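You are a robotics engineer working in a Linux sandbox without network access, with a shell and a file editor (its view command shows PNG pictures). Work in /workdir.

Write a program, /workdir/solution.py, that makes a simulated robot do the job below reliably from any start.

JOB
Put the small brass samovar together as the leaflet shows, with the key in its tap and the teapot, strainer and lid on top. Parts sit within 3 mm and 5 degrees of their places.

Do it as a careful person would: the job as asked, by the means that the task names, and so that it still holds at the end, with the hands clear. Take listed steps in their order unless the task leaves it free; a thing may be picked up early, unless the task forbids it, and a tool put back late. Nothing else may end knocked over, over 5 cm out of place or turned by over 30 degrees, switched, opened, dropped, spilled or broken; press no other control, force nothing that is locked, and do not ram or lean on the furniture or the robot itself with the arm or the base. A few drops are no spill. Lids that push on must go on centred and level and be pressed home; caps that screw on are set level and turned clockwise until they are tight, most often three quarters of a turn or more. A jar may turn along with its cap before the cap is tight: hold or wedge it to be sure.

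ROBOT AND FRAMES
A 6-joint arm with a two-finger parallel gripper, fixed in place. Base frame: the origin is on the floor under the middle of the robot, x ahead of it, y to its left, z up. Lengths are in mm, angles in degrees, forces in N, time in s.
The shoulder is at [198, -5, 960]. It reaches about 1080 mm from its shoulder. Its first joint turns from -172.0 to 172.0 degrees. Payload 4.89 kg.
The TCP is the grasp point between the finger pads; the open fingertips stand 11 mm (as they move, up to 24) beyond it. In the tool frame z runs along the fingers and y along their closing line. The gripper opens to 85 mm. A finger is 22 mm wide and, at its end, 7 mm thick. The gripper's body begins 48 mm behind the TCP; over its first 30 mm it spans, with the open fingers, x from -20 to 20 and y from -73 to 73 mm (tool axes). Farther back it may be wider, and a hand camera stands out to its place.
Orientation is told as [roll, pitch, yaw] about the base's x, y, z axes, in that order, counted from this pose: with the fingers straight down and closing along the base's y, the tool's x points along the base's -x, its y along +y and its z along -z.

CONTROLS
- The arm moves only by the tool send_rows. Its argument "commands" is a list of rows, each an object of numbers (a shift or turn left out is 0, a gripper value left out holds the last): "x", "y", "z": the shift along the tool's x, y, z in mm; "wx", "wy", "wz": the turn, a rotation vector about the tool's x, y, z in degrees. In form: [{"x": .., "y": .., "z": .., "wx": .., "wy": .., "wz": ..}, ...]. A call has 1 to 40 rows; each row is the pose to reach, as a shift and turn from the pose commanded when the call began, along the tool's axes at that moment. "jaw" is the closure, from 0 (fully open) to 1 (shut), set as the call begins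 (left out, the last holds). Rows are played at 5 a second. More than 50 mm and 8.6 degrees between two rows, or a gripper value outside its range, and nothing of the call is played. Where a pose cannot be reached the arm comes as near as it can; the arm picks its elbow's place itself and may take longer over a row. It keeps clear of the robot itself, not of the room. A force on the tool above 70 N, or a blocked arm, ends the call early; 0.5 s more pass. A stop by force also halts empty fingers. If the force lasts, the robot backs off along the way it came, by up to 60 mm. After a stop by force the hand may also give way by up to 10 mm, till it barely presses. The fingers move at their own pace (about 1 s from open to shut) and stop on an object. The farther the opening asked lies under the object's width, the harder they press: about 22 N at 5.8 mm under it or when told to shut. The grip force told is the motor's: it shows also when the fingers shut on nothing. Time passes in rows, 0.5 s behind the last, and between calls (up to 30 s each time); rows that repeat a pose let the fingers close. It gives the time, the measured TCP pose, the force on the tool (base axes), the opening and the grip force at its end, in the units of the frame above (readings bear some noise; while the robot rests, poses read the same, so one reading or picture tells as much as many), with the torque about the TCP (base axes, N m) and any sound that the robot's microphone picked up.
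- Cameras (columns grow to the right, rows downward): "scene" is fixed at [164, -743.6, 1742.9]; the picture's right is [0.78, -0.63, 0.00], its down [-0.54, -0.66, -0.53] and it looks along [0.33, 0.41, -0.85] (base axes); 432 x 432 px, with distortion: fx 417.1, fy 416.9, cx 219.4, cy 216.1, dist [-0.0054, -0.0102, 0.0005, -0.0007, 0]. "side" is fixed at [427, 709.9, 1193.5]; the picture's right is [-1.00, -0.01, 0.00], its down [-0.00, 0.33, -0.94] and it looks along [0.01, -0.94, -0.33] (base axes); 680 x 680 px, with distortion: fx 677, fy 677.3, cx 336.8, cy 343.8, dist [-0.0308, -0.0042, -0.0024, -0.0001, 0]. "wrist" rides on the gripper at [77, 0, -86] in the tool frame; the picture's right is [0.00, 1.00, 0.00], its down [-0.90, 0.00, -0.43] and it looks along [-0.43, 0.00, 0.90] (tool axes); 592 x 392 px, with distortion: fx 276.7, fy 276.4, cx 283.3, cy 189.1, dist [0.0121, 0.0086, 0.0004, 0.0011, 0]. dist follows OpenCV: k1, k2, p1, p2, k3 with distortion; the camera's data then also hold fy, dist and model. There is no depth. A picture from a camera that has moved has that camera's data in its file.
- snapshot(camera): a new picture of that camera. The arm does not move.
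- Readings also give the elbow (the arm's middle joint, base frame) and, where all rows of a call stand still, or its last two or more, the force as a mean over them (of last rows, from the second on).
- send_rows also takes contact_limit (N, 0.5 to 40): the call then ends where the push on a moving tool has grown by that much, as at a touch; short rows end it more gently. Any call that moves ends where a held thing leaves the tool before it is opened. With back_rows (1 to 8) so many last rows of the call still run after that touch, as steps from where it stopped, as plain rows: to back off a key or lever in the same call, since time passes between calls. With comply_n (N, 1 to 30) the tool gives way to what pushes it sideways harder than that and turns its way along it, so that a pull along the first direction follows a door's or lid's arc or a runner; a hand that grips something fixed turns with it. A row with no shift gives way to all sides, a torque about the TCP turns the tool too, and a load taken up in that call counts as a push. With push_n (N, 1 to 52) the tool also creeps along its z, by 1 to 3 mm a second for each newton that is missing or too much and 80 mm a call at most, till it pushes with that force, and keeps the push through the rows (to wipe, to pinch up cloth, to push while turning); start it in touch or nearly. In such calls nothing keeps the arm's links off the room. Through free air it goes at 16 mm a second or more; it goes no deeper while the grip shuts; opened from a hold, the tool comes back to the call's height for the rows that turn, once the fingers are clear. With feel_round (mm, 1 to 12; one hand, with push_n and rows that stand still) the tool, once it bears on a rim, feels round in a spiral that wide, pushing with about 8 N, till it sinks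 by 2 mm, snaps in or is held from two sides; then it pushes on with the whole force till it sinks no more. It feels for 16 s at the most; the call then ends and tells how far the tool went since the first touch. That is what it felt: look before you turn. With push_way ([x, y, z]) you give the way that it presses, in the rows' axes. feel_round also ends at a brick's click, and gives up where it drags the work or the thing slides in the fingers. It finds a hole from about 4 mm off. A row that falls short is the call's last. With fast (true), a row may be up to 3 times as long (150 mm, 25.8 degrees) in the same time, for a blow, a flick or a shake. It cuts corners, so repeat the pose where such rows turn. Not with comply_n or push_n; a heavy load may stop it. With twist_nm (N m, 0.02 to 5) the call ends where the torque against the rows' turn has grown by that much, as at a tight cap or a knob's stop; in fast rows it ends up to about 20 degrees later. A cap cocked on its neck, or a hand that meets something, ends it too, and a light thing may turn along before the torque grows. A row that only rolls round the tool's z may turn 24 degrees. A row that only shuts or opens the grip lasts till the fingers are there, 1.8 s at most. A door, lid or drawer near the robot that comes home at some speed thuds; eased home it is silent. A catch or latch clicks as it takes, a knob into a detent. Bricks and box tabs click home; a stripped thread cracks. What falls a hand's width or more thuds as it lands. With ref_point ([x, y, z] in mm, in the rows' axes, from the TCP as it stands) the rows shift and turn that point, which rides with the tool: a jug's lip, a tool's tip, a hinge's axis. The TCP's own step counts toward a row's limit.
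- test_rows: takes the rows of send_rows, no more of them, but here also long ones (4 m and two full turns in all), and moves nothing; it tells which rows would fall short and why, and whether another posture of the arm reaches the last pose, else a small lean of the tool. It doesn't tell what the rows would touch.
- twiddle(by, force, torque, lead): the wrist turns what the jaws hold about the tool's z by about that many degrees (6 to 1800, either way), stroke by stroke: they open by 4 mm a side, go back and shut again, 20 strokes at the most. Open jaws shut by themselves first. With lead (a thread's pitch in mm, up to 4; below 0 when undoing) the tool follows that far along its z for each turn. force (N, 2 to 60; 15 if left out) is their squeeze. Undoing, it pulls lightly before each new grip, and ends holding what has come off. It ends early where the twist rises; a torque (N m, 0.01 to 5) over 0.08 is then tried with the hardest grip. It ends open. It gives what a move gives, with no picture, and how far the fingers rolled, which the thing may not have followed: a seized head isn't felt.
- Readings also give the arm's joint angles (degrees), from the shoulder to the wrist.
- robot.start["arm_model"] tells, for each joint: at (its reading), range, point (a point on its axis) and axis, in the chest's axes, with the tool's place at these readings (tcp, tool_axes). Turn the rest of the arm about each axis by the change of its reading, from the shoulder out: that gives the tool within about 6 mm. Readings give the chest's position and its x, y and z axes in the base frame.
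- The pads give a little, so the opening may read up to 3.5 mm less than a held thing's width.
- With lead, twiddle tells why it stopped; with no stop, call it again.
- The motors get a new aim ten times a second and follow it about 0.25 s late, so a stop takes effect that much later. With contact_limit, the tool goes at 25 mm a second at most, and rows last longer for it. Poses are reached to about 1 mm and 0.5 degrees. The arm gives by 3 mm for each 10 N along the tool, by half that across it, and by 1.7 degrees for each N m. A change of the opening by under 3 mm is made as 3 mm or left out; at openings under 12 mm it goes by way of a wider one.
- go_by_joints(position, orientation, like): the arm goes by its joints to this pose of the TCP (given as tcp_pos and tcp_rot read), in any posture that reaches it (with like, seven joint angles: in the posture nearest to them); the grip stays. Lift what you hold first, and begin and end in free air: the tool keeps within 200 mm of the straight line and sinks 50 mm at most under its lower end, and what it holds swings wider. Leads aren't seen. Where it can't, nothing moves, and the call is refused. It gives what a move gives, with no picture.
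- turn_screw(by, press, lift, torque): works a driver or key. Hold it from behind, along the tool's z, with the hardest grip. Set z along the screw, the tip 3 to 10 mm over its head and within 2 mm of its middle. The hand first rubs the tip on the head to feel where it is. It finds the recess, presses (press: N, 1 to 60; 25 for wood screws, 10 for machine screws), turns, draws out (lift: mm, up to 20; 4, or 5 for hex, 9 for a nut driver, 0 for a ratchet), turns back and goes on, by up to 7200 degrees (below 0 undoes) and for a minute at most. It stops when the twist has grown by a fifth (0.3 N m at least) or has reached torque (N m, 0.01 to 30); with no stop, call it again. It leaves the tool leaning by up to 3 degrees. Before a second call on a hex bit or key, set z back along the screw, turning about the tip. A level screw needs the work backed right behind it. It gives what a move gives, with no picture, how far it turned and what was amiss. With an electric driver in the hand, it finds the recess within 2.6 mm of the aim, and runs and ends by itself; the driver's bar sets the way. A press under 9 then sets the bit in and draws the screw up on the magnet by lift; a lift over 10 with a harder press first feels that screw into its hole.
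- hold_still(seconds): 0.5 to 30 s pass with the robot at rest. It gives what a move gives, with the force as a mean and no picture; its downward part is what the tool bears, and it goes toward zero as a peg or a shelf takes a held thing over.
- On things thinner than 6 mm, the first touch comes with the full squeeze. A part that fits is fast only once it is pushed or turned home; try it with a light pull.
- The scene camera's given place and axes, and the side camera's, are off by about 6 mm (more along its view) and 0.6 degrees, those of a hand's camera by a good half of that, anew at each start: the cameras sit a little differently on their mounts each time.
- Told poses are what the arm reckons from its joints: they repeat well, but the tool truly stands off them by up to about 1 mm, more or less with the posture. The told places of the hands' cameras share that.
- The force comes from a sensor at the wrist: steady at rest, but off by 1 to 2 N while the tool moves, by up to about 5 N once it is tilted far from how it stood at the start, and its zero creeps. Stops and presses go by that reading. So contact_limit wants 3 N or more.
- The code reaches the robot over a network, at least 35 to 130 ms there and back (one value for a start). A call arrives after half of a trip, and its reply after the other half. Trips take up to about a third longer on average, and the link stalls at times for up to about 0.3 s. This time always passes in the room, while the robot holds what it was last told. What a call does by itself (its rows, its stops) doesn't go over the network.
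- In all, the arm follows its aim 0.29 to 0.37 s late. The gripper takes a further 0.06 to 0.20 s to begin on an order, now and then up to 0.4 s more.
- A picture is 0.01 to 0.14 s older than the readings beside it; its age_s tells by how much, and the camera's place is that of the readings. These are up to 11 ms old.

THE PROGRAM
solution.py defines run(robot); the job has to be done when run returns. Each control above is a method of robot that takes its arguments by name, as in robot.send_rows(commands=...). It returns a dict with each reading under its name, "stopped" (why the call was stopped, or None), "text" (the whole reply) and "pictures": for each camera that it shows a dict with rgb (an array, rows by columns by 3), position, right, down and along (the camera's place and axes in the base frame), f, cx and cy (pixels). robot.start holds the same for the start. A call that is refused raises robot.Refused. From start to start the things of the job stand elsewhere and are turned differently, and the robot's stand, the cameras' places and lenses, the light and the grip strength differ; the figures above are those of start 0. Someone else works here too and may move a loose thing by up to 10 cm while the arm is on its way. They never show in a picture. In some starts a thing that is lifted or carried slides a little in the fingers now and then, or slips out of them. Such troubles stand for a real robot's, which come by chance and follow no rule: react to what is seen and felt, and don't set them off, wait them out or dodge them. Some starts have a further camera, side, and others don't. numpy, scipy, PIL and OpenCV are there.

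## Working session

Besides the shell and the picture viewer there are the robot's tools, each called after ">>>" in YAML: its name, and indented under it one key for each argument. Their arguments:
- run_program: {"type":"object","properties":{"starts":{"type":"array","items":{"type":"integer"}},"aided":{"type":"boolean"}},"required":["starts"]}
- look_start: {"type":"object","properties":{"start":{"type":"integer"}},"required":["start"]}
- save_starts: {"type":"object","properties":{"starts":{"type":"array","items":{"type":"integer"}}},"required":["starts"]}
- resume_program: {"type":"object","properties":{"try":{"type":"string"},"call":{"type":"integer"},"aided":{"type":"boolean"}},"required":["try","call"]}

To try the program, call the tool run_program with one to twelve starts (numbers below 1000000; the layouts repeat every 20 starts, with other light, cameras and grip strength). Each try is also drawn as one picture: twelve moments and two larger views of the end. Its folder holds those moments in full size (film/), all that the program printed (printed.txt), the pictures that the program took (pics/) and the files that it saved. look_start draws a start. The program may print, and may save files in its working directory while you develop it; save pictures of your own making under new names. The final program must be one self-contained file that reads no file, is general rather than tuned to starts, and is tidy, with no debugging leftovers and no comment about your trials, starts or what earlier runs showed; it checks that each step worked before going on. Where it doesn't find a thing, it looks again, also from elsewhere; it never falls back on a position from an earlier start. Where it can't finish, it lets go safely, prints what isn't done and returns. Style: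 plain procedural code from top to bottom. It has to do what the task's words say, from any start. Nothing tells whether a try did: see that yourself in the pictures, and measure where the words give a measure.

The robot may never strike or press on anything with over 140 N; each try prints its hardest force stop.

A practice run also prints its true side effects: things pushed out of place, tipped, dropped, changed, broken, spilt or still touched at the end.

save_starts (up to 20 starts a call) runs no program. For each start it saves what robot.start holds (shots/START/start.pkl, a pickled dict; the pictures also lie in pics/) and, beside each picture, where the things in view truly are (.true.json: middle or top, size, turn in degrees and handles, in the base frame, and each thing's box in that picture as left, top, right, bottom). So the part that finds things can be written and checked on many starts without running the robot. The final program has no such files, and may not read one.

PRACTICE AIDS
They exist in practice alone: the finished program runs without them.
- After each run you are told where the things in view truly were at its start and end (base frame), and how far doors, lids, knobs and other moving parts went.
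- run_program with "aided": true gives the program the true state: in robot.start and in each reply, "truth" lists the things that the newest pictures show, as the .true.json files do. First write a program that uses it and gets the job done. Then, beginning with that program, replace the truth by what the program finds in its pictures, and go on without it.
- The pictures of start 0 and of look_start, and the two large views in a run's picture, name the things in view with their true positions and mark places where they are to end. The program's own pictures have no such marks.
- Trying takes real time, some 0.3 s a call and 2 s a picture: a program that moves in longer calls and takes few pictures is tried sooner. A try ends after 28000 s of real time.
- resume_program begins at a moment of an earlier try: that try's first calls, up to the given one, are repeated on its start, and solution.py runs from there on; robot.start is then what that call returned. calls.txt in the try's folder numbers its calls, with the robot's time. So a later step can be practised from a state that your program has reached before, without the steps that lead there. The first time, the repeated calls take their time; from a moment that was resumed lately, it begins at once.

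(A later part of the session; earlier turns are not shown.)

```bash
cd /workdir; cat > lib0.py <<'EOF'
import numpy as np, cv2, pickle, json
from scipy.spatial.transform import Rotation as Rot
R0=np.diag([-1.,1,-1])
def rpy(r,p,y): return Rot.from_euler('xyz',[r,p,y],degrees=True).as_matrix()@R0
S={}
def note(r):
    S['r']=r; S['p']=np.array(r['tcp_pos'],float); S['R']=rpy(*r['tcp_rot']); return r
def begin(robot):
    S['robot']=robot; note(robot.start); S['cp']=S['p'].copy(); S['cR']=S['R'].copy()
def move(p,R=None,jaw=None,step=45,astep=8,hold=0,**kw):
    robot=S['robot']; p=np.array(p,float); R=S['cR'] if R is None else R
    while True:
        d=S['cR'].T@(p-S['cp']); w=Rot.from_matrix(S['cR'].T@R).as_rotvec(degrees=True)
        n=max(1,int(np.ceil(max(np.linalg.norm(d)/step,np.linalg.norm(w)/astep))))
        m=min(n,40-hold)
        rows=[dict(zip(('x','y','z','wx','wy','wz'),map(float,np.r_[d,w]*(i+1)/n))) for i in range(m)]
        rows+= [dict(rows[-1]) for _ in range(hold)]
        if jaw is not None:
            for q in rows: q['jaw']=float(jaw)
        r=note(robot.send_rows(commands=rows,**kw))
        if r['stopped']:
            S['cp']=S['p'].copy(); S['cR']=S['R'].copy(); print('STOP',r['stopped']); return r
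        S['cp']=S['cp']+S['cR']@d*m/n; S['cR']=S['cR']@Rot.from_rotvec(w*m/n,degrees=True).as_matrix()
        if m==n: return r
CAM=np.array([77,0,-86.]); AX=np.array([-0.43,0,0.9027])
def view(target,dist,yaw=0,pitch=0):
    R=rpy(0,pitch,yaw); return np.array(target)-R@(CAM+AX*dist),R
EOF
cat > explore1.py <<'EOF'
def run(robot):
    begin(robot)
    print(robot.start['truth'])
    out=[]
    p=S['p'].copy(); p[2]=1080; r=move(p); print(r['text']); print(r.keys(), r['pictures'].keys())
    L=np.array([842,-221,873.]); a=-10
    u=np.array([-np.sin(np.radians(a)),np.cos(np.radians(a)),0]); n=np.array([np.cos(np.radians(a)),np.sin(np.radians(a)),0])
    move(*view(L-n*30,330,a,-30),jaw=0); r=robot.snapshot(camera='wrist'); print(r['text']); out.append(r)
    for dz in (60,-10,-70):
      for du in (150,50,-50,-150):
        r=move(*view(L-n*(30-dz*0.5)+u*du+[0,0,dz+40],190,a,-30)); print(r['tcp_pos'],S['cp'].round(1),r['pictures'].keys()); out.append(robot.snapshot(camera='wrist'))
    pickle.dump(out,open('leaf.pkl','wb'))
EOF
cat lib0.py explore1.py > solution.py
```

```text
(no output)
```

>>> run_program:
  starts: [6]
  aided: true

```text
start 6: the program crashed; ended at 1 s after 2 calls; force stops 0; side effects: none; picture: runs/002_start6/film.png
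truly, at the start (base frame, mm): samovar foot middle [464.0, -190.0, 763.0], turned -162.0 degrees; fire grate middle [350.0, -380.0, 764.0], turned 53.0 degrees; samovar boiler middle [588.0, 25.0, 819.0], turned 106.0 degrees; tap key middle [435.0, 125.0, 774.0], turned 15.0 degrees; boiler lid middle [497.0, -368.0, 768.0], turned -140.0 degrees; teapot crown middle [373.0, 208.0, 764.0], turned -11.0 degrees; small rose teapot middle [405.0, -634.0, 777.0], turned 75.0 degrees; tea strainer middle [508.0, -578.0, 767.0], turned -92.0 degrees; small rose teapot lid middle [579.0, -624.0, 765.0], turned -109.0 degrees; blue felt board middle [519.0, 90.0, 755.0], turned -89.0 degrees; samovar leaflet middle [842.0, -221.0, 873.0], turned -100.0 degrees
truly, at the end (base frame, mm): samovar foot middle [464.0, -190.0, 763.0], turned -162.0 degrees; fire grate middle [350.0, -380.0, 764.0], turned 53.0 degrees; samovar boiler middle [588.0, 25.0, 819.0], turned 106.0 degrees; tap key middle [435.0, 125.0, 774.0], turned 15.0 degrees; boiler lid middle [497.0, -368.0, 768.0], turned -140.0 degrees; teapot crown middle [373.0, 208.0, 764.0], turned -11.0 degrees; small rose teapot middle [405.0, -634.0, 777.0], turned 75.0 degrees; tea strainer middle [508.0, -578.0, 767.0], turned -92.0 degrees; small rose teapot lid middle [579.0, -624.0, 765.0], turned -109.0 degrees; blue felt board middle [519.0, 90.0, 755.0], turned -89.0 degrees; samovar leaflet middle [842.0, -221.0, 873.0], turned -100.0 degrees
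tre': [497.0, -368.0, 768.0], 'size': [112.0, 112.0, 38.0], 'yaw': -140.0, 'tilt': 0, 'foot_top_z': [749.0, 787.0]}, {'name': 'teapot crown', 'centre': [373.0, 208.0, 764.0], 'size': [59.0, 59.0, 36.0], 'yaw': -11.0, 'tilt': 16, 'foot_top_z': [736.0, 791.0]}, {'name': 'small rose teapot', 'centre': [405.0, -634.0, 777.0], 'size': [134.0, 76.0, 64.0], 'yaw': 75.0, 'tilt': 22, 'foot_top_z': [720.0, 834.0]}, {'name': 'tea strainer', 'centre': [508.0, -578.0, 767.0], 'size': [49.0, 49.0, 36.0], 'yaw': -92.0, 'tilt': 0, 'foot_top_z': [749.0, 785.0]}, {'name': 'small rose teapot lid', 'centre': [579.0, -624.0, 765.0], 'size': [50.0, 50.0, 32.0], 'yaw': -109.0, 'tilt': 0, 'foot_top_z': [749.0, 782.0]}, {'name': 'blue felt board', 'centre': [519.0, 90.0, 755.0], 'size': [260.0, 280.0, 31.0], 'yaw': -89.0, 'tilt': 0, 'foot_top_z': [740.0, 771.0]}, {'name': 'samovar leaflet', 'centre': [842.0, -221.0, 873.0], 'size': [420.0, 193.0, 265.0], 'yaw': -100.0, 'tilt': 0, 'foot_top_z': [740.0, 1005.0]}]
time: 0.9
tcp_pos: [559.1, -51.0, 1080.3]
tcp_rot: [0.0, -0.1, 0.2]
wrist_force: [0.1, -0.3, 0.0]
ft_torque: [0.04, 0.05, -0.01]
grip_width: 85.2
grasp_force: 0.1
joint angles: [-21.3, -0.5, 0.0, 99.7, 99.3, 90.0, -21.5]
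elbow: [59.1, 8.1, 1384.9]
joints allow a turn about the tool's z of: [190.0, -150.0]
chest position: [0.0, -0.2, 960.0]
chest axes: [[1.0, 0.0, 0.0], [0.0, 1.0, 0.0], [0.0, 0.0, 1.0]]
dict_keys(['stopped', 'text', 'time', 'tcp_pos', 'tcp_rot', 'wrist_force', 'ft_torque', 'grip_width', 'grasp_force', 'joint angles', 'elbow', "joints allow a turn about the tool's z of", 'chest position', 'chest axes', 'truth', 'pictures']) dict_keys([])
Traceback (most recent call last):
  File "solution.py", line 35, in run
    move(*view(L-n*30,330,a,-30),jaw=0); r=robot.snapshot(camera='wrist'); print(r['text']); out.append(r)
    ~~~~^^^^^^^^^^^^^^^^^^^^^^^^^^^^^^^
  File "solution.py", line 20, in move
    r=note(robot.send_rows(commands=rows,**kw))
           ~~~~~~~~~~~~~~~^^^^^^^^^^^^^^^^^^^^
Refused: a row must be an object with the names that the interface gives
```

```bash
cd /workdir; python3 - <<'EOF'
s=open('lib0.py').read()
s=s.replace("""        if jaw is not None:
            for q in rows: q['jaw']=float(jaw)
""","""        if jaw is not None: kw['jaw']=float(jaw)
""")
open('lib0.py','w').write(s)
EOF
sed -i "/print(robot.start\['truth'\])/d; s/; print(r\['text'\])//g" explore1.py
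cat lib0.py explore1.py > solution.py
```

```text
(no output)
```

>>> run_program:
  starts: [6]
  aided: true

```text
start 6: the program ran to its end; ended at 24 s after 27 calls; force stops 0; side effects: none; picture: runs/003_start6/film.png
truly, at the start (base frame, mm): samovar foot middle [464.0, -190.0, 763.0], turned -162.0 degrees; fire grate middle [350.0, -380.0, 764.0], turned 53.0 degrees; samovar boiler middle [588.0, 25.0, 819.0], turned 106.0 degrees; tap key middle [435.0, 125.0, 774.0], turned 15.0 degrees; boiler lid middle [497.0, -368.0, 768.0], turned -140.0 degrees; teapot crown middle [373.0, 208.0, 764.0], turned -11.0 degrees; small rose teapot middle [405.0, -634.0, 777.0], turned 75.0 degrees; tea strainer middle [508.0, -578.0, 767.0], turned -92.0 degrees; small rose teapot lid middle [579.0, -624.0, 765.0], turned -109.0 degrees; blue felt board middle [519.0, 90.0, 755.0], turned -89.0 degrees; samovar leaflet middle [842.0, -221.0, 873.0], turned -100.0 degrees
truly, at the end (base frame, mm): samovar foot middle [464.0, -190.0, 763.0], turned -162.0 degrees; fire grate middle [350.0, -380.0, 764.0], turned 53.0 degrees; samovar boiler middle [588.0, 25.0, 819.0], turned 106.0 degrees; tap key middle [435.0, 125.0, 774.0], turned 15.0 degrees; boiler lid middle [497.0, -368.0, 768.0], turned -140.0 degrees; teapot crown middle [373.0, 208.0, 764.0], turned -11.0 degrees; small rose teapot middle [405.0, -634.0, 777.0], turned 75.0 degrees; tea strainer middle [508.0, -578.0, 767.0], turned -92.0 degrees; small rose teapot lid middle [579.0, -624.0, 765.0], turned -109.0 degrees; samovar leaflet middle [842.0, -221.0, 873.0], turned -100.0 degrees; grey felt board middle [496.0, -492.0, 744.0], turned -92.0 degrees
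dict_keys(['stopped', 'text', 'time', 'tcp_pos', 'tcp_rot', 'wrist_force', 'ft_torque', 'grip_width', 'grasp_force', 'joint angles', 'elbow', "joints allow a turn about the tool's z of", 'chest position', 'chest axes', 'truth', 'pictures']) dict_keys([])
[821.8, -65.2, 1044.4] [ 821.9  -65.1 1044.7] dict_keys([])
[804.1, -163.4, 1044.9] [ 804.6 -163.6 1044.7] dict_keys([])
[787.3, -262.3, 1044.6] [ 787.2 -262.1 1044.7] dict_keys([])
[769.9, -361.1, 1044.5] [ 769.8 -360.6 1044.7] dict_keys([])
[787.2, -58.7, 974.5] [787.5 -59.1 974.7] dict_keys([])
[769.5, -158.1, 974.6] [ 770.1 -157.6  974.7] dict_keys([])
[752.5, -256.4, 974.3] [ 752.7 -256.   974.7] dict_keys([])
[735.4, -354.9, 974.3] [ 735.4 -354.5  974.7] dict_keys([])
[758.0, -54.0, 914.8] [757.9 -53.9 914.7] dict_keys([])
[740.2, -152.1, 914.6] [ 740.6 -152.3  914.7] dict_keys([])
[723.1, -251.0, 914.6] [ 723.2 -250.8  914.7] dict_keys([])
[705.6, -349.3, 914.5] [ 705.8 -349.3  914.7] dict_keys([])
```

```bash
cd /workdir; ls runs/003_start6 runs/003_start6/pics; ls; cat runs/003_start6/calls.txt | head -5; python3 -c "
from PIL import Image
import glob
f=sorted(glob.glob('runs/003_start6/pics/*wrist.png')); print(f)
Image.open(f[-13]).rotate(180).resize((1184,784),Image.LANCZOS).save('v/a.png')
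"
```

```text
runs/003_start6:
calls.txt
film
film.png
leaf.pkl
pics
printed.txt
solution.py

runs/003_start6/pics:
000_scene.json
000_scene.png
000_side.json
000_side.png
000_wrist.json
000_wrist.png
003_wrist.json
003_wrist.png
005_wrist.json
005_wrist.png
008_wrist.json
008_wrist.png
010_wrist.json
010_wrist.png
012_wrist.json
012_wrist.png
015_wrist.json
015_wrist.png
017_wrist.json
017_wrist.png
019_wrist.json
019_wrist.png
021_wrist.json
021_wrist.png
024_wrist.json
024_wrist.png
026_wrist.json
026_wrist.png
028_wrist.json
028_wrist.png
031_wrist.json
031_wrist.png
explore1.py
lib0.py
pics
runs
shots
solution.py
start0
v
1 1.0 s send_rows
2 2.5 s send_rows
3 2.6 s snapshot
4 4.5 s send_rows
5 4.6 s snapshot
['runs/003_start6/pics/000_wrist.png', 'runs/003_start6/pics/003_wrist.png', 'runs/003_start6/pics/005_wrist.png', 'runs/003_start6/pics/008_wrist.png', 'runs/003_start6/pics/010_wrist.png', 'runs/003_start6/pics/012_wrist.png', 'runs/003_start6/pics/015_wrist.png', 'runs/003_start6/pics/017_wrist.png', 'runs/003_start6/pics/019_wrist.png', 'runs/003_start6/pics/021_wrist.png', 'runs/003_start6/pics/024_wrist.png', 'runs/003_start6/pics/026_wrist.png', 'runs/003_start6/pics/028_wrist.png', 'runs/003_start6/pics/031_wrist.png']
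```

View /workdir/v/a.png

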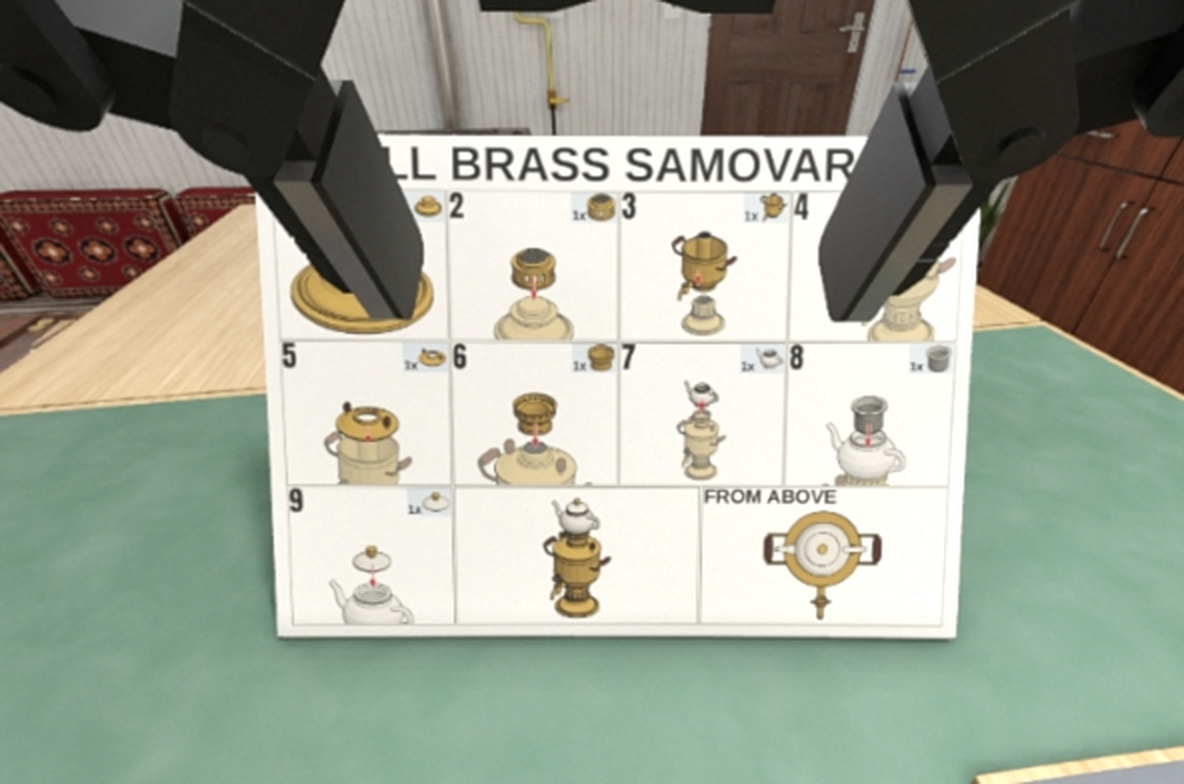

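```bash
cd /workdir; python3 -c "
from PIL import Image
import glob
f=sorted(glob.glob('runs/003_start6/pics/*wrist.png'))[-12:]
M=Image.new('RGB',(400*4,392*3))
for i,a in enumerate(f): M.paste(Image.open(a).rotate(180).crop((108,0,508,392)),(400*(i%4),392*(i//4)))
M.save('v/a.png')
"
```

```text
(no output)
```

View /workdir/v/a.png

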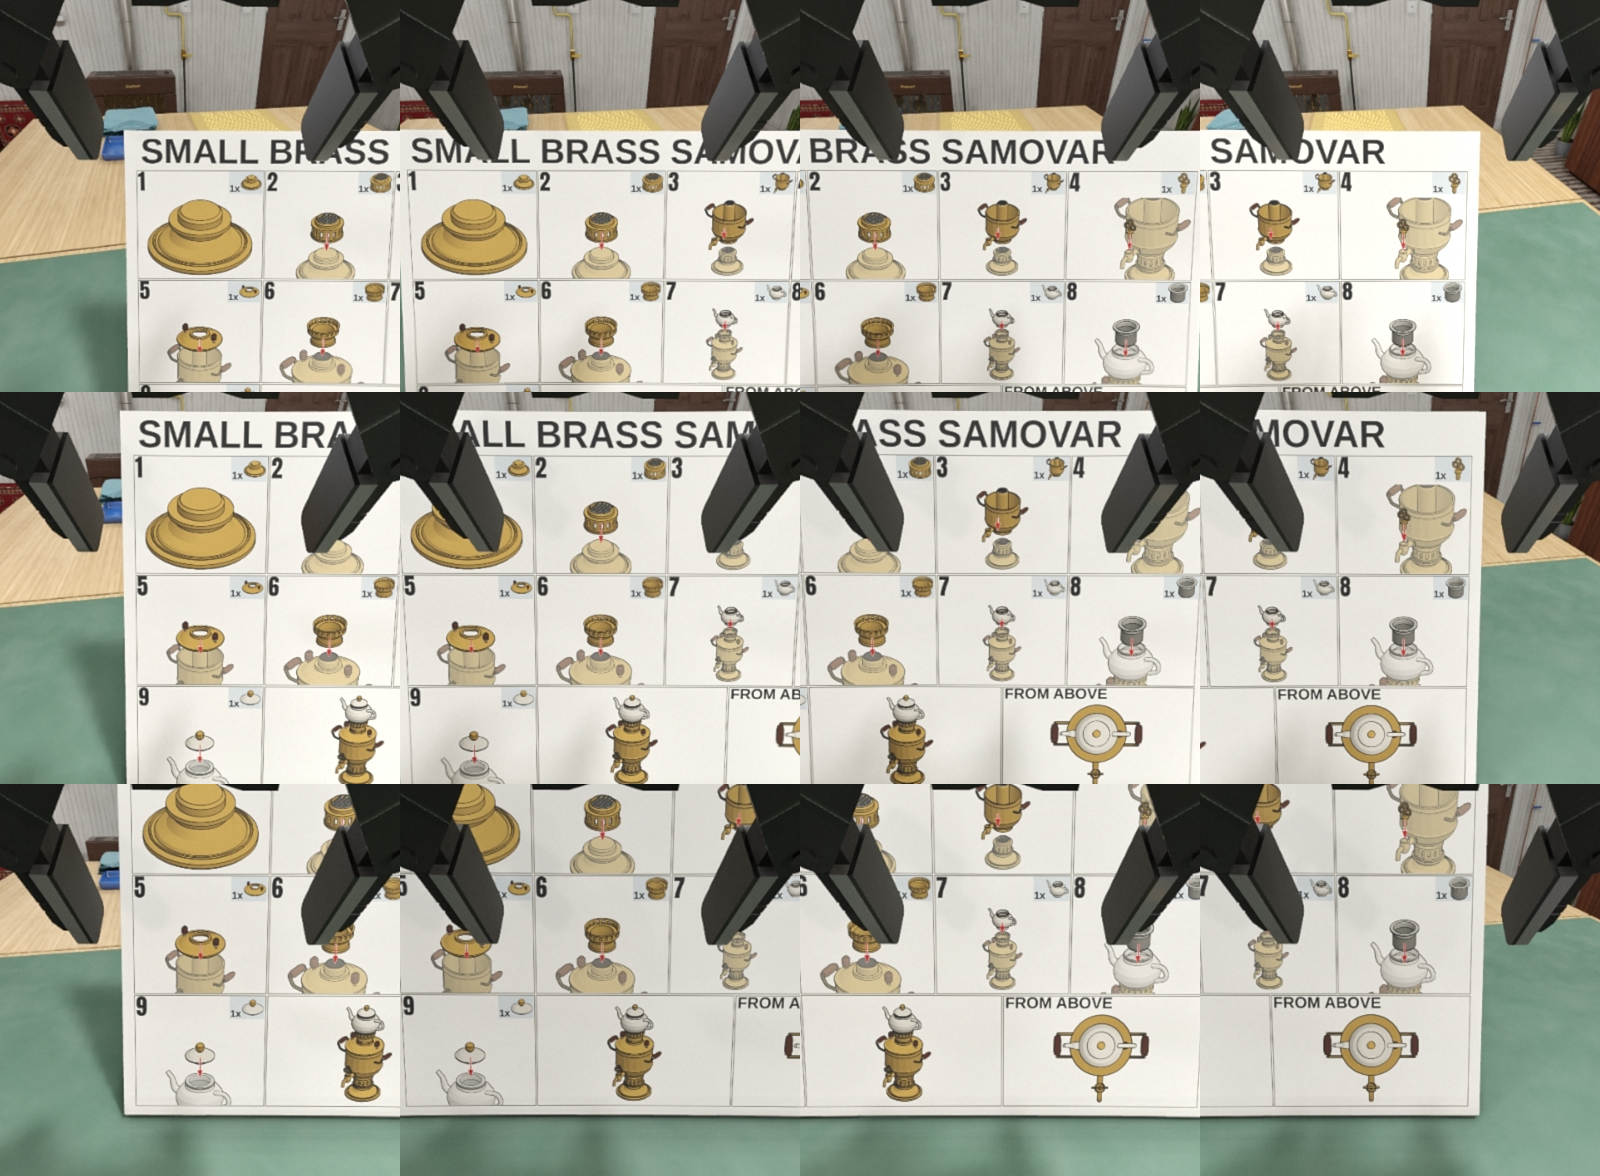

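```bash
cd /workdir; python3 -c "
from PIL import Image
import glob
f=sorted(glob.glob('runs/003_start6/pics/*wrist.png'))[-12:]
I=[Image.open(a).rotate(180).crop((108,0,508,392)) for a in f]
M=Image.new('RGB',(1500,1000),'white')
M.paste(I[10].crop((235,220,365,330)).resize((590,500),Image.BICUBIC),(0,0))
M.paste(I[10].crop((60,212,150,330)).resize((381,500),Image.BICUBIC),(600,0))
M.paste(I[7].crop((165,70,275,185)).resize((478,500),Image.BICUBIC),(1000,0))
M.paste(I[8].crop((150,120,260,215)).resize((579,500),Image.BICUBIC),(0,500))
M.paste(I[10].crop((160,110,250,215)).resize((428,500),Image.BICUBIC),(600,500))
M.paste(I[6].crop((160,85,250,185)).resize((450,500),Image.BICUBIC),(1040,500))
M.save('v/a.png')
"
```

```text
(no output)
```

View /workdir/v/a.png

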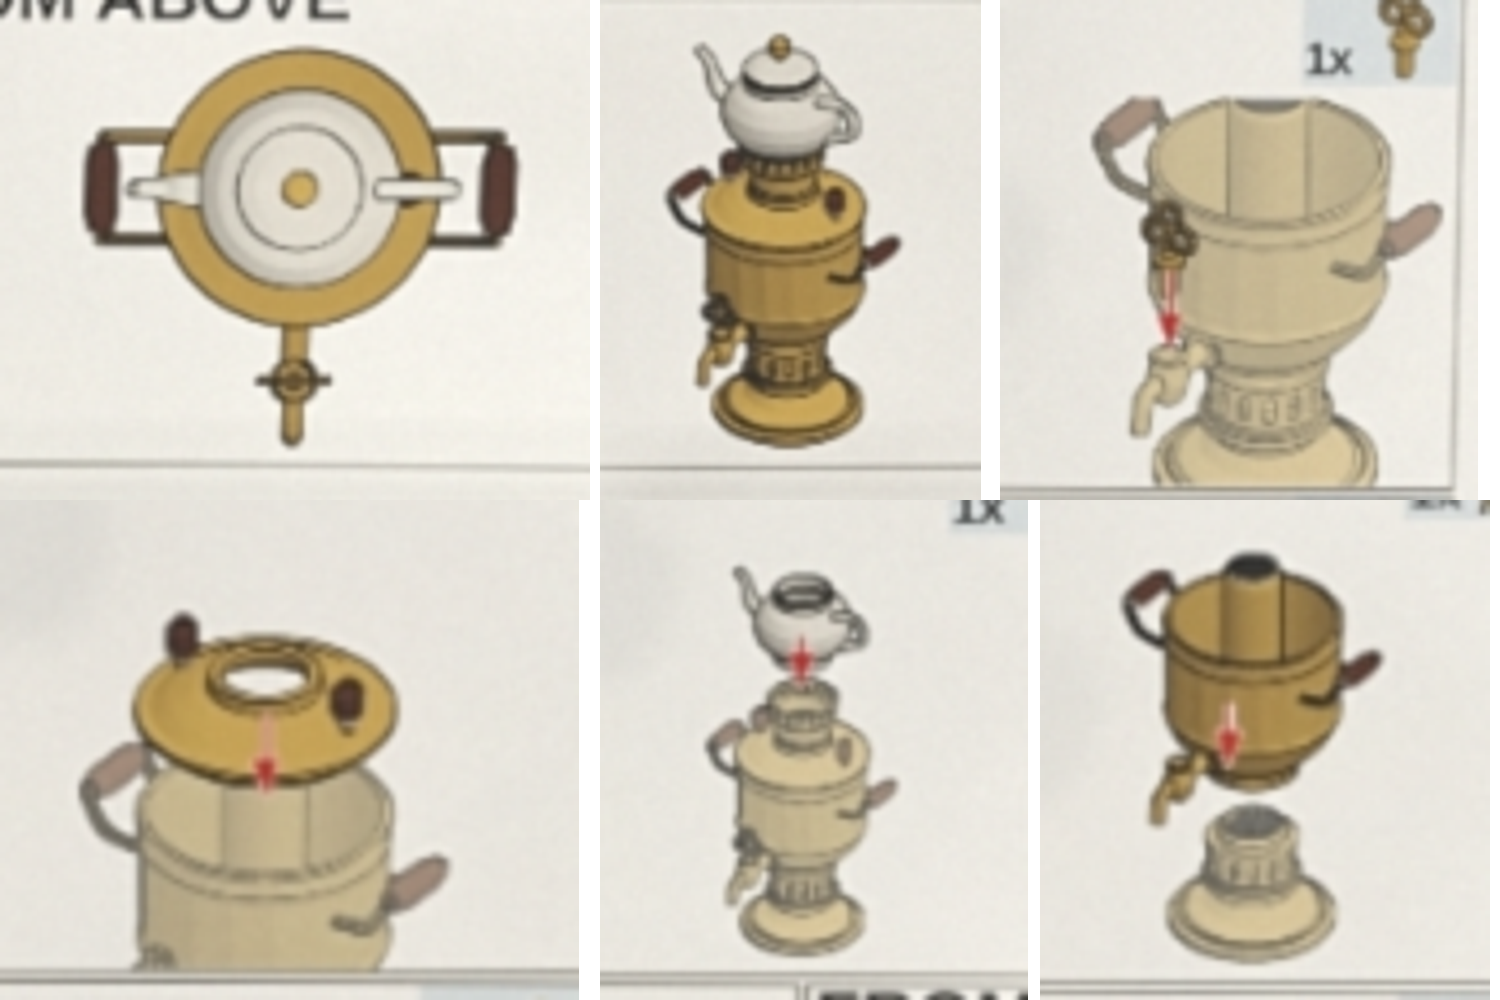

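View /workdir/runs/003_start6/film.png

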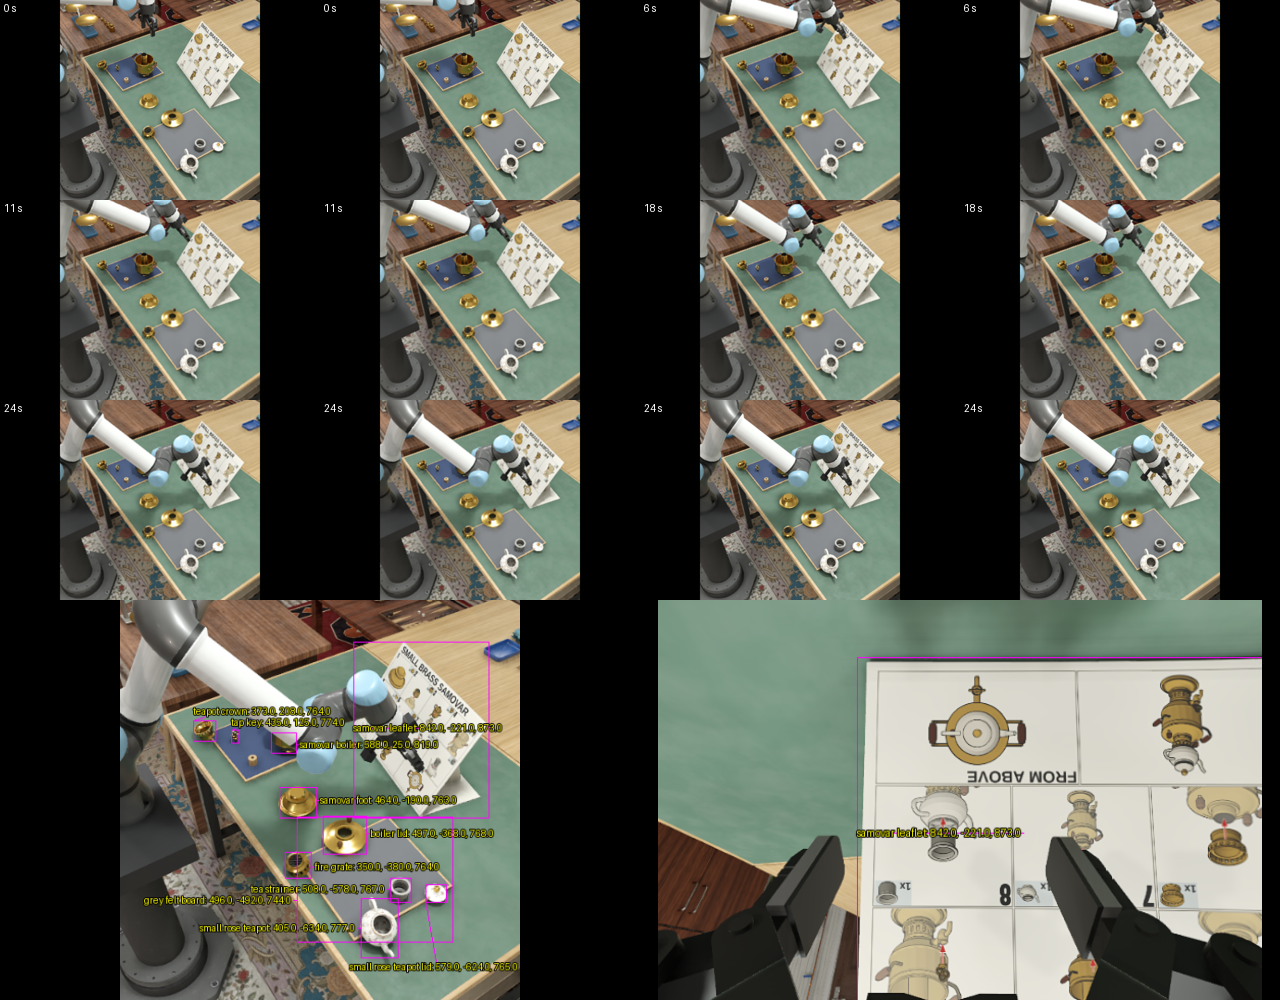

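```bash
cd /workdir
cat > explore2.py <<'EOF'
def run(robot):
    begin(robot)
    T={t['name']:t for t in robot.start['truth']}
    out=[]
    p=S['p'].copy(); p[2]=1080; r=move(p,jaw=0)
    for n in ['samovar boiler','teapot crown','tap key','samovar foot','fire grate','boiler lid','small rose teapot','tea strainer','small rose teapot lid']:
        c=np.array(T[n]['centre']); d=150+T[n]['size'][2]/2+ (40 if 'boiler' in n or n.endswith('teapot') else 0)
        for yaw,pitch in ((0,25.5),(0,0),(0,-30),(-70,-5),(70,-5)):
            p,R=view(c,d,yaw,pitch)
            q=S['cp'].copy(); q[2]=max(q[2],930); move(q); q[:2]=p[:2]; q[2]=max(q[2],p[2]); move(q,R); r=move(p,R,hold=2)
            r=robot.snapshot(camera='wrist'); r['name']=n; r['T']=T[n]; out.append(r)
    pickle.dump(out,open('parts.pkl','wb'))
EOF
cat lib0.py explore2.py > solution.py
```

```text
(no output)
```

>>> run_program:
  starts: [4]
  aided: true

```text
start 4: the program ran to its end; ended at 246 s after 181 calls; force stops 0; side effects: none; picture: runs/004_start4/film.png
truly, at the start (base frame, mm): samovar foot middle [566.0, -251.0, 763.0], turned 22.0 degrees; fire grate middle [470.0, -477.0, 766.0], turned -98.0 degrees; samovar boiler middle [631.0, 49.0, 819.0], turned -78.0 degrees; tap key middle [573.0, -133.0, 765.0], turned 78.0 degrees; boiler lid middle [628.0, -461.0, 768.0], turned 117.0 degrees; teapot crown middle [485.0, 34.0, 767.0], turned 18.0 degrees; small rose teapot middle [524.0, -617.0, 781.0], turned -90.0 degrees; tea strainer middle [611.0, -690.0, 767.0], turned -132.0 degrees; small rose teapot lid middle [704.0, -678.0, 765.0], turned -147.0 degrees
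truly, at the end (base frame, mm): samovar foot middle [502.0, -283.0, 763.0], turned 24.0 degrees; fire grate middle [470.0, -477.0, 766.0], turned -98.0 degrees; samovar boiler middle [631.0, 49.0, 819.0], turned -78.0 degrees; tap key middle [573.0, -133.0, 765.0], turned 78.0 degrees; boiler lid middle [628.0, -461.0, 768.0], turned 117.0 degrees; teapot crown middle [485.0, 34.0, 767.0], turned 18.0 degrees; small rose teapot middle [524.0, -614.0, 781.0], turned -89.0 degrees; tea strainer middle [611.0, -690.0, 767.0], turned -132.0 degrees; small rose teapot lid middle [704.0, -678.0, 765.0], turned -147.0 degrees; grey felt board middle [595.0, -574.0, 744.0], turned -90.0 degrees; samovar leaflet middle [918.0, -358.0, 873.0], turned -91.0 degrees
```

```bash
cd /workdir; python3 -c "
from PIL import Image
import pickle,glob
o=pickle.load(open(glob.glob('runs/004*/parts.pkl')[0],'rb'))
for g,(a,b) in enumerate(((0,3),(3,6),(6,9))):
  M=Image.new('RGB',(1600,400*3))
  for k,i in enumerate(range(a,b)):
    h={0:150,1:70,2:55,3:110,4:70,5:100,6:110,7:60,8:60}[i]
    for j in range(4):
      M.paste(Image.fromarray(o[i*5+j]['pictures']['wrist']['rgb']).crop((283-h,189-h,283+h,189+h)).rotate(180).resize((400,400),Image.BICUBIC),(400*j,400*k))
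  M.save(f'v/p{g}.png')
"
```

```text
(no output)
```

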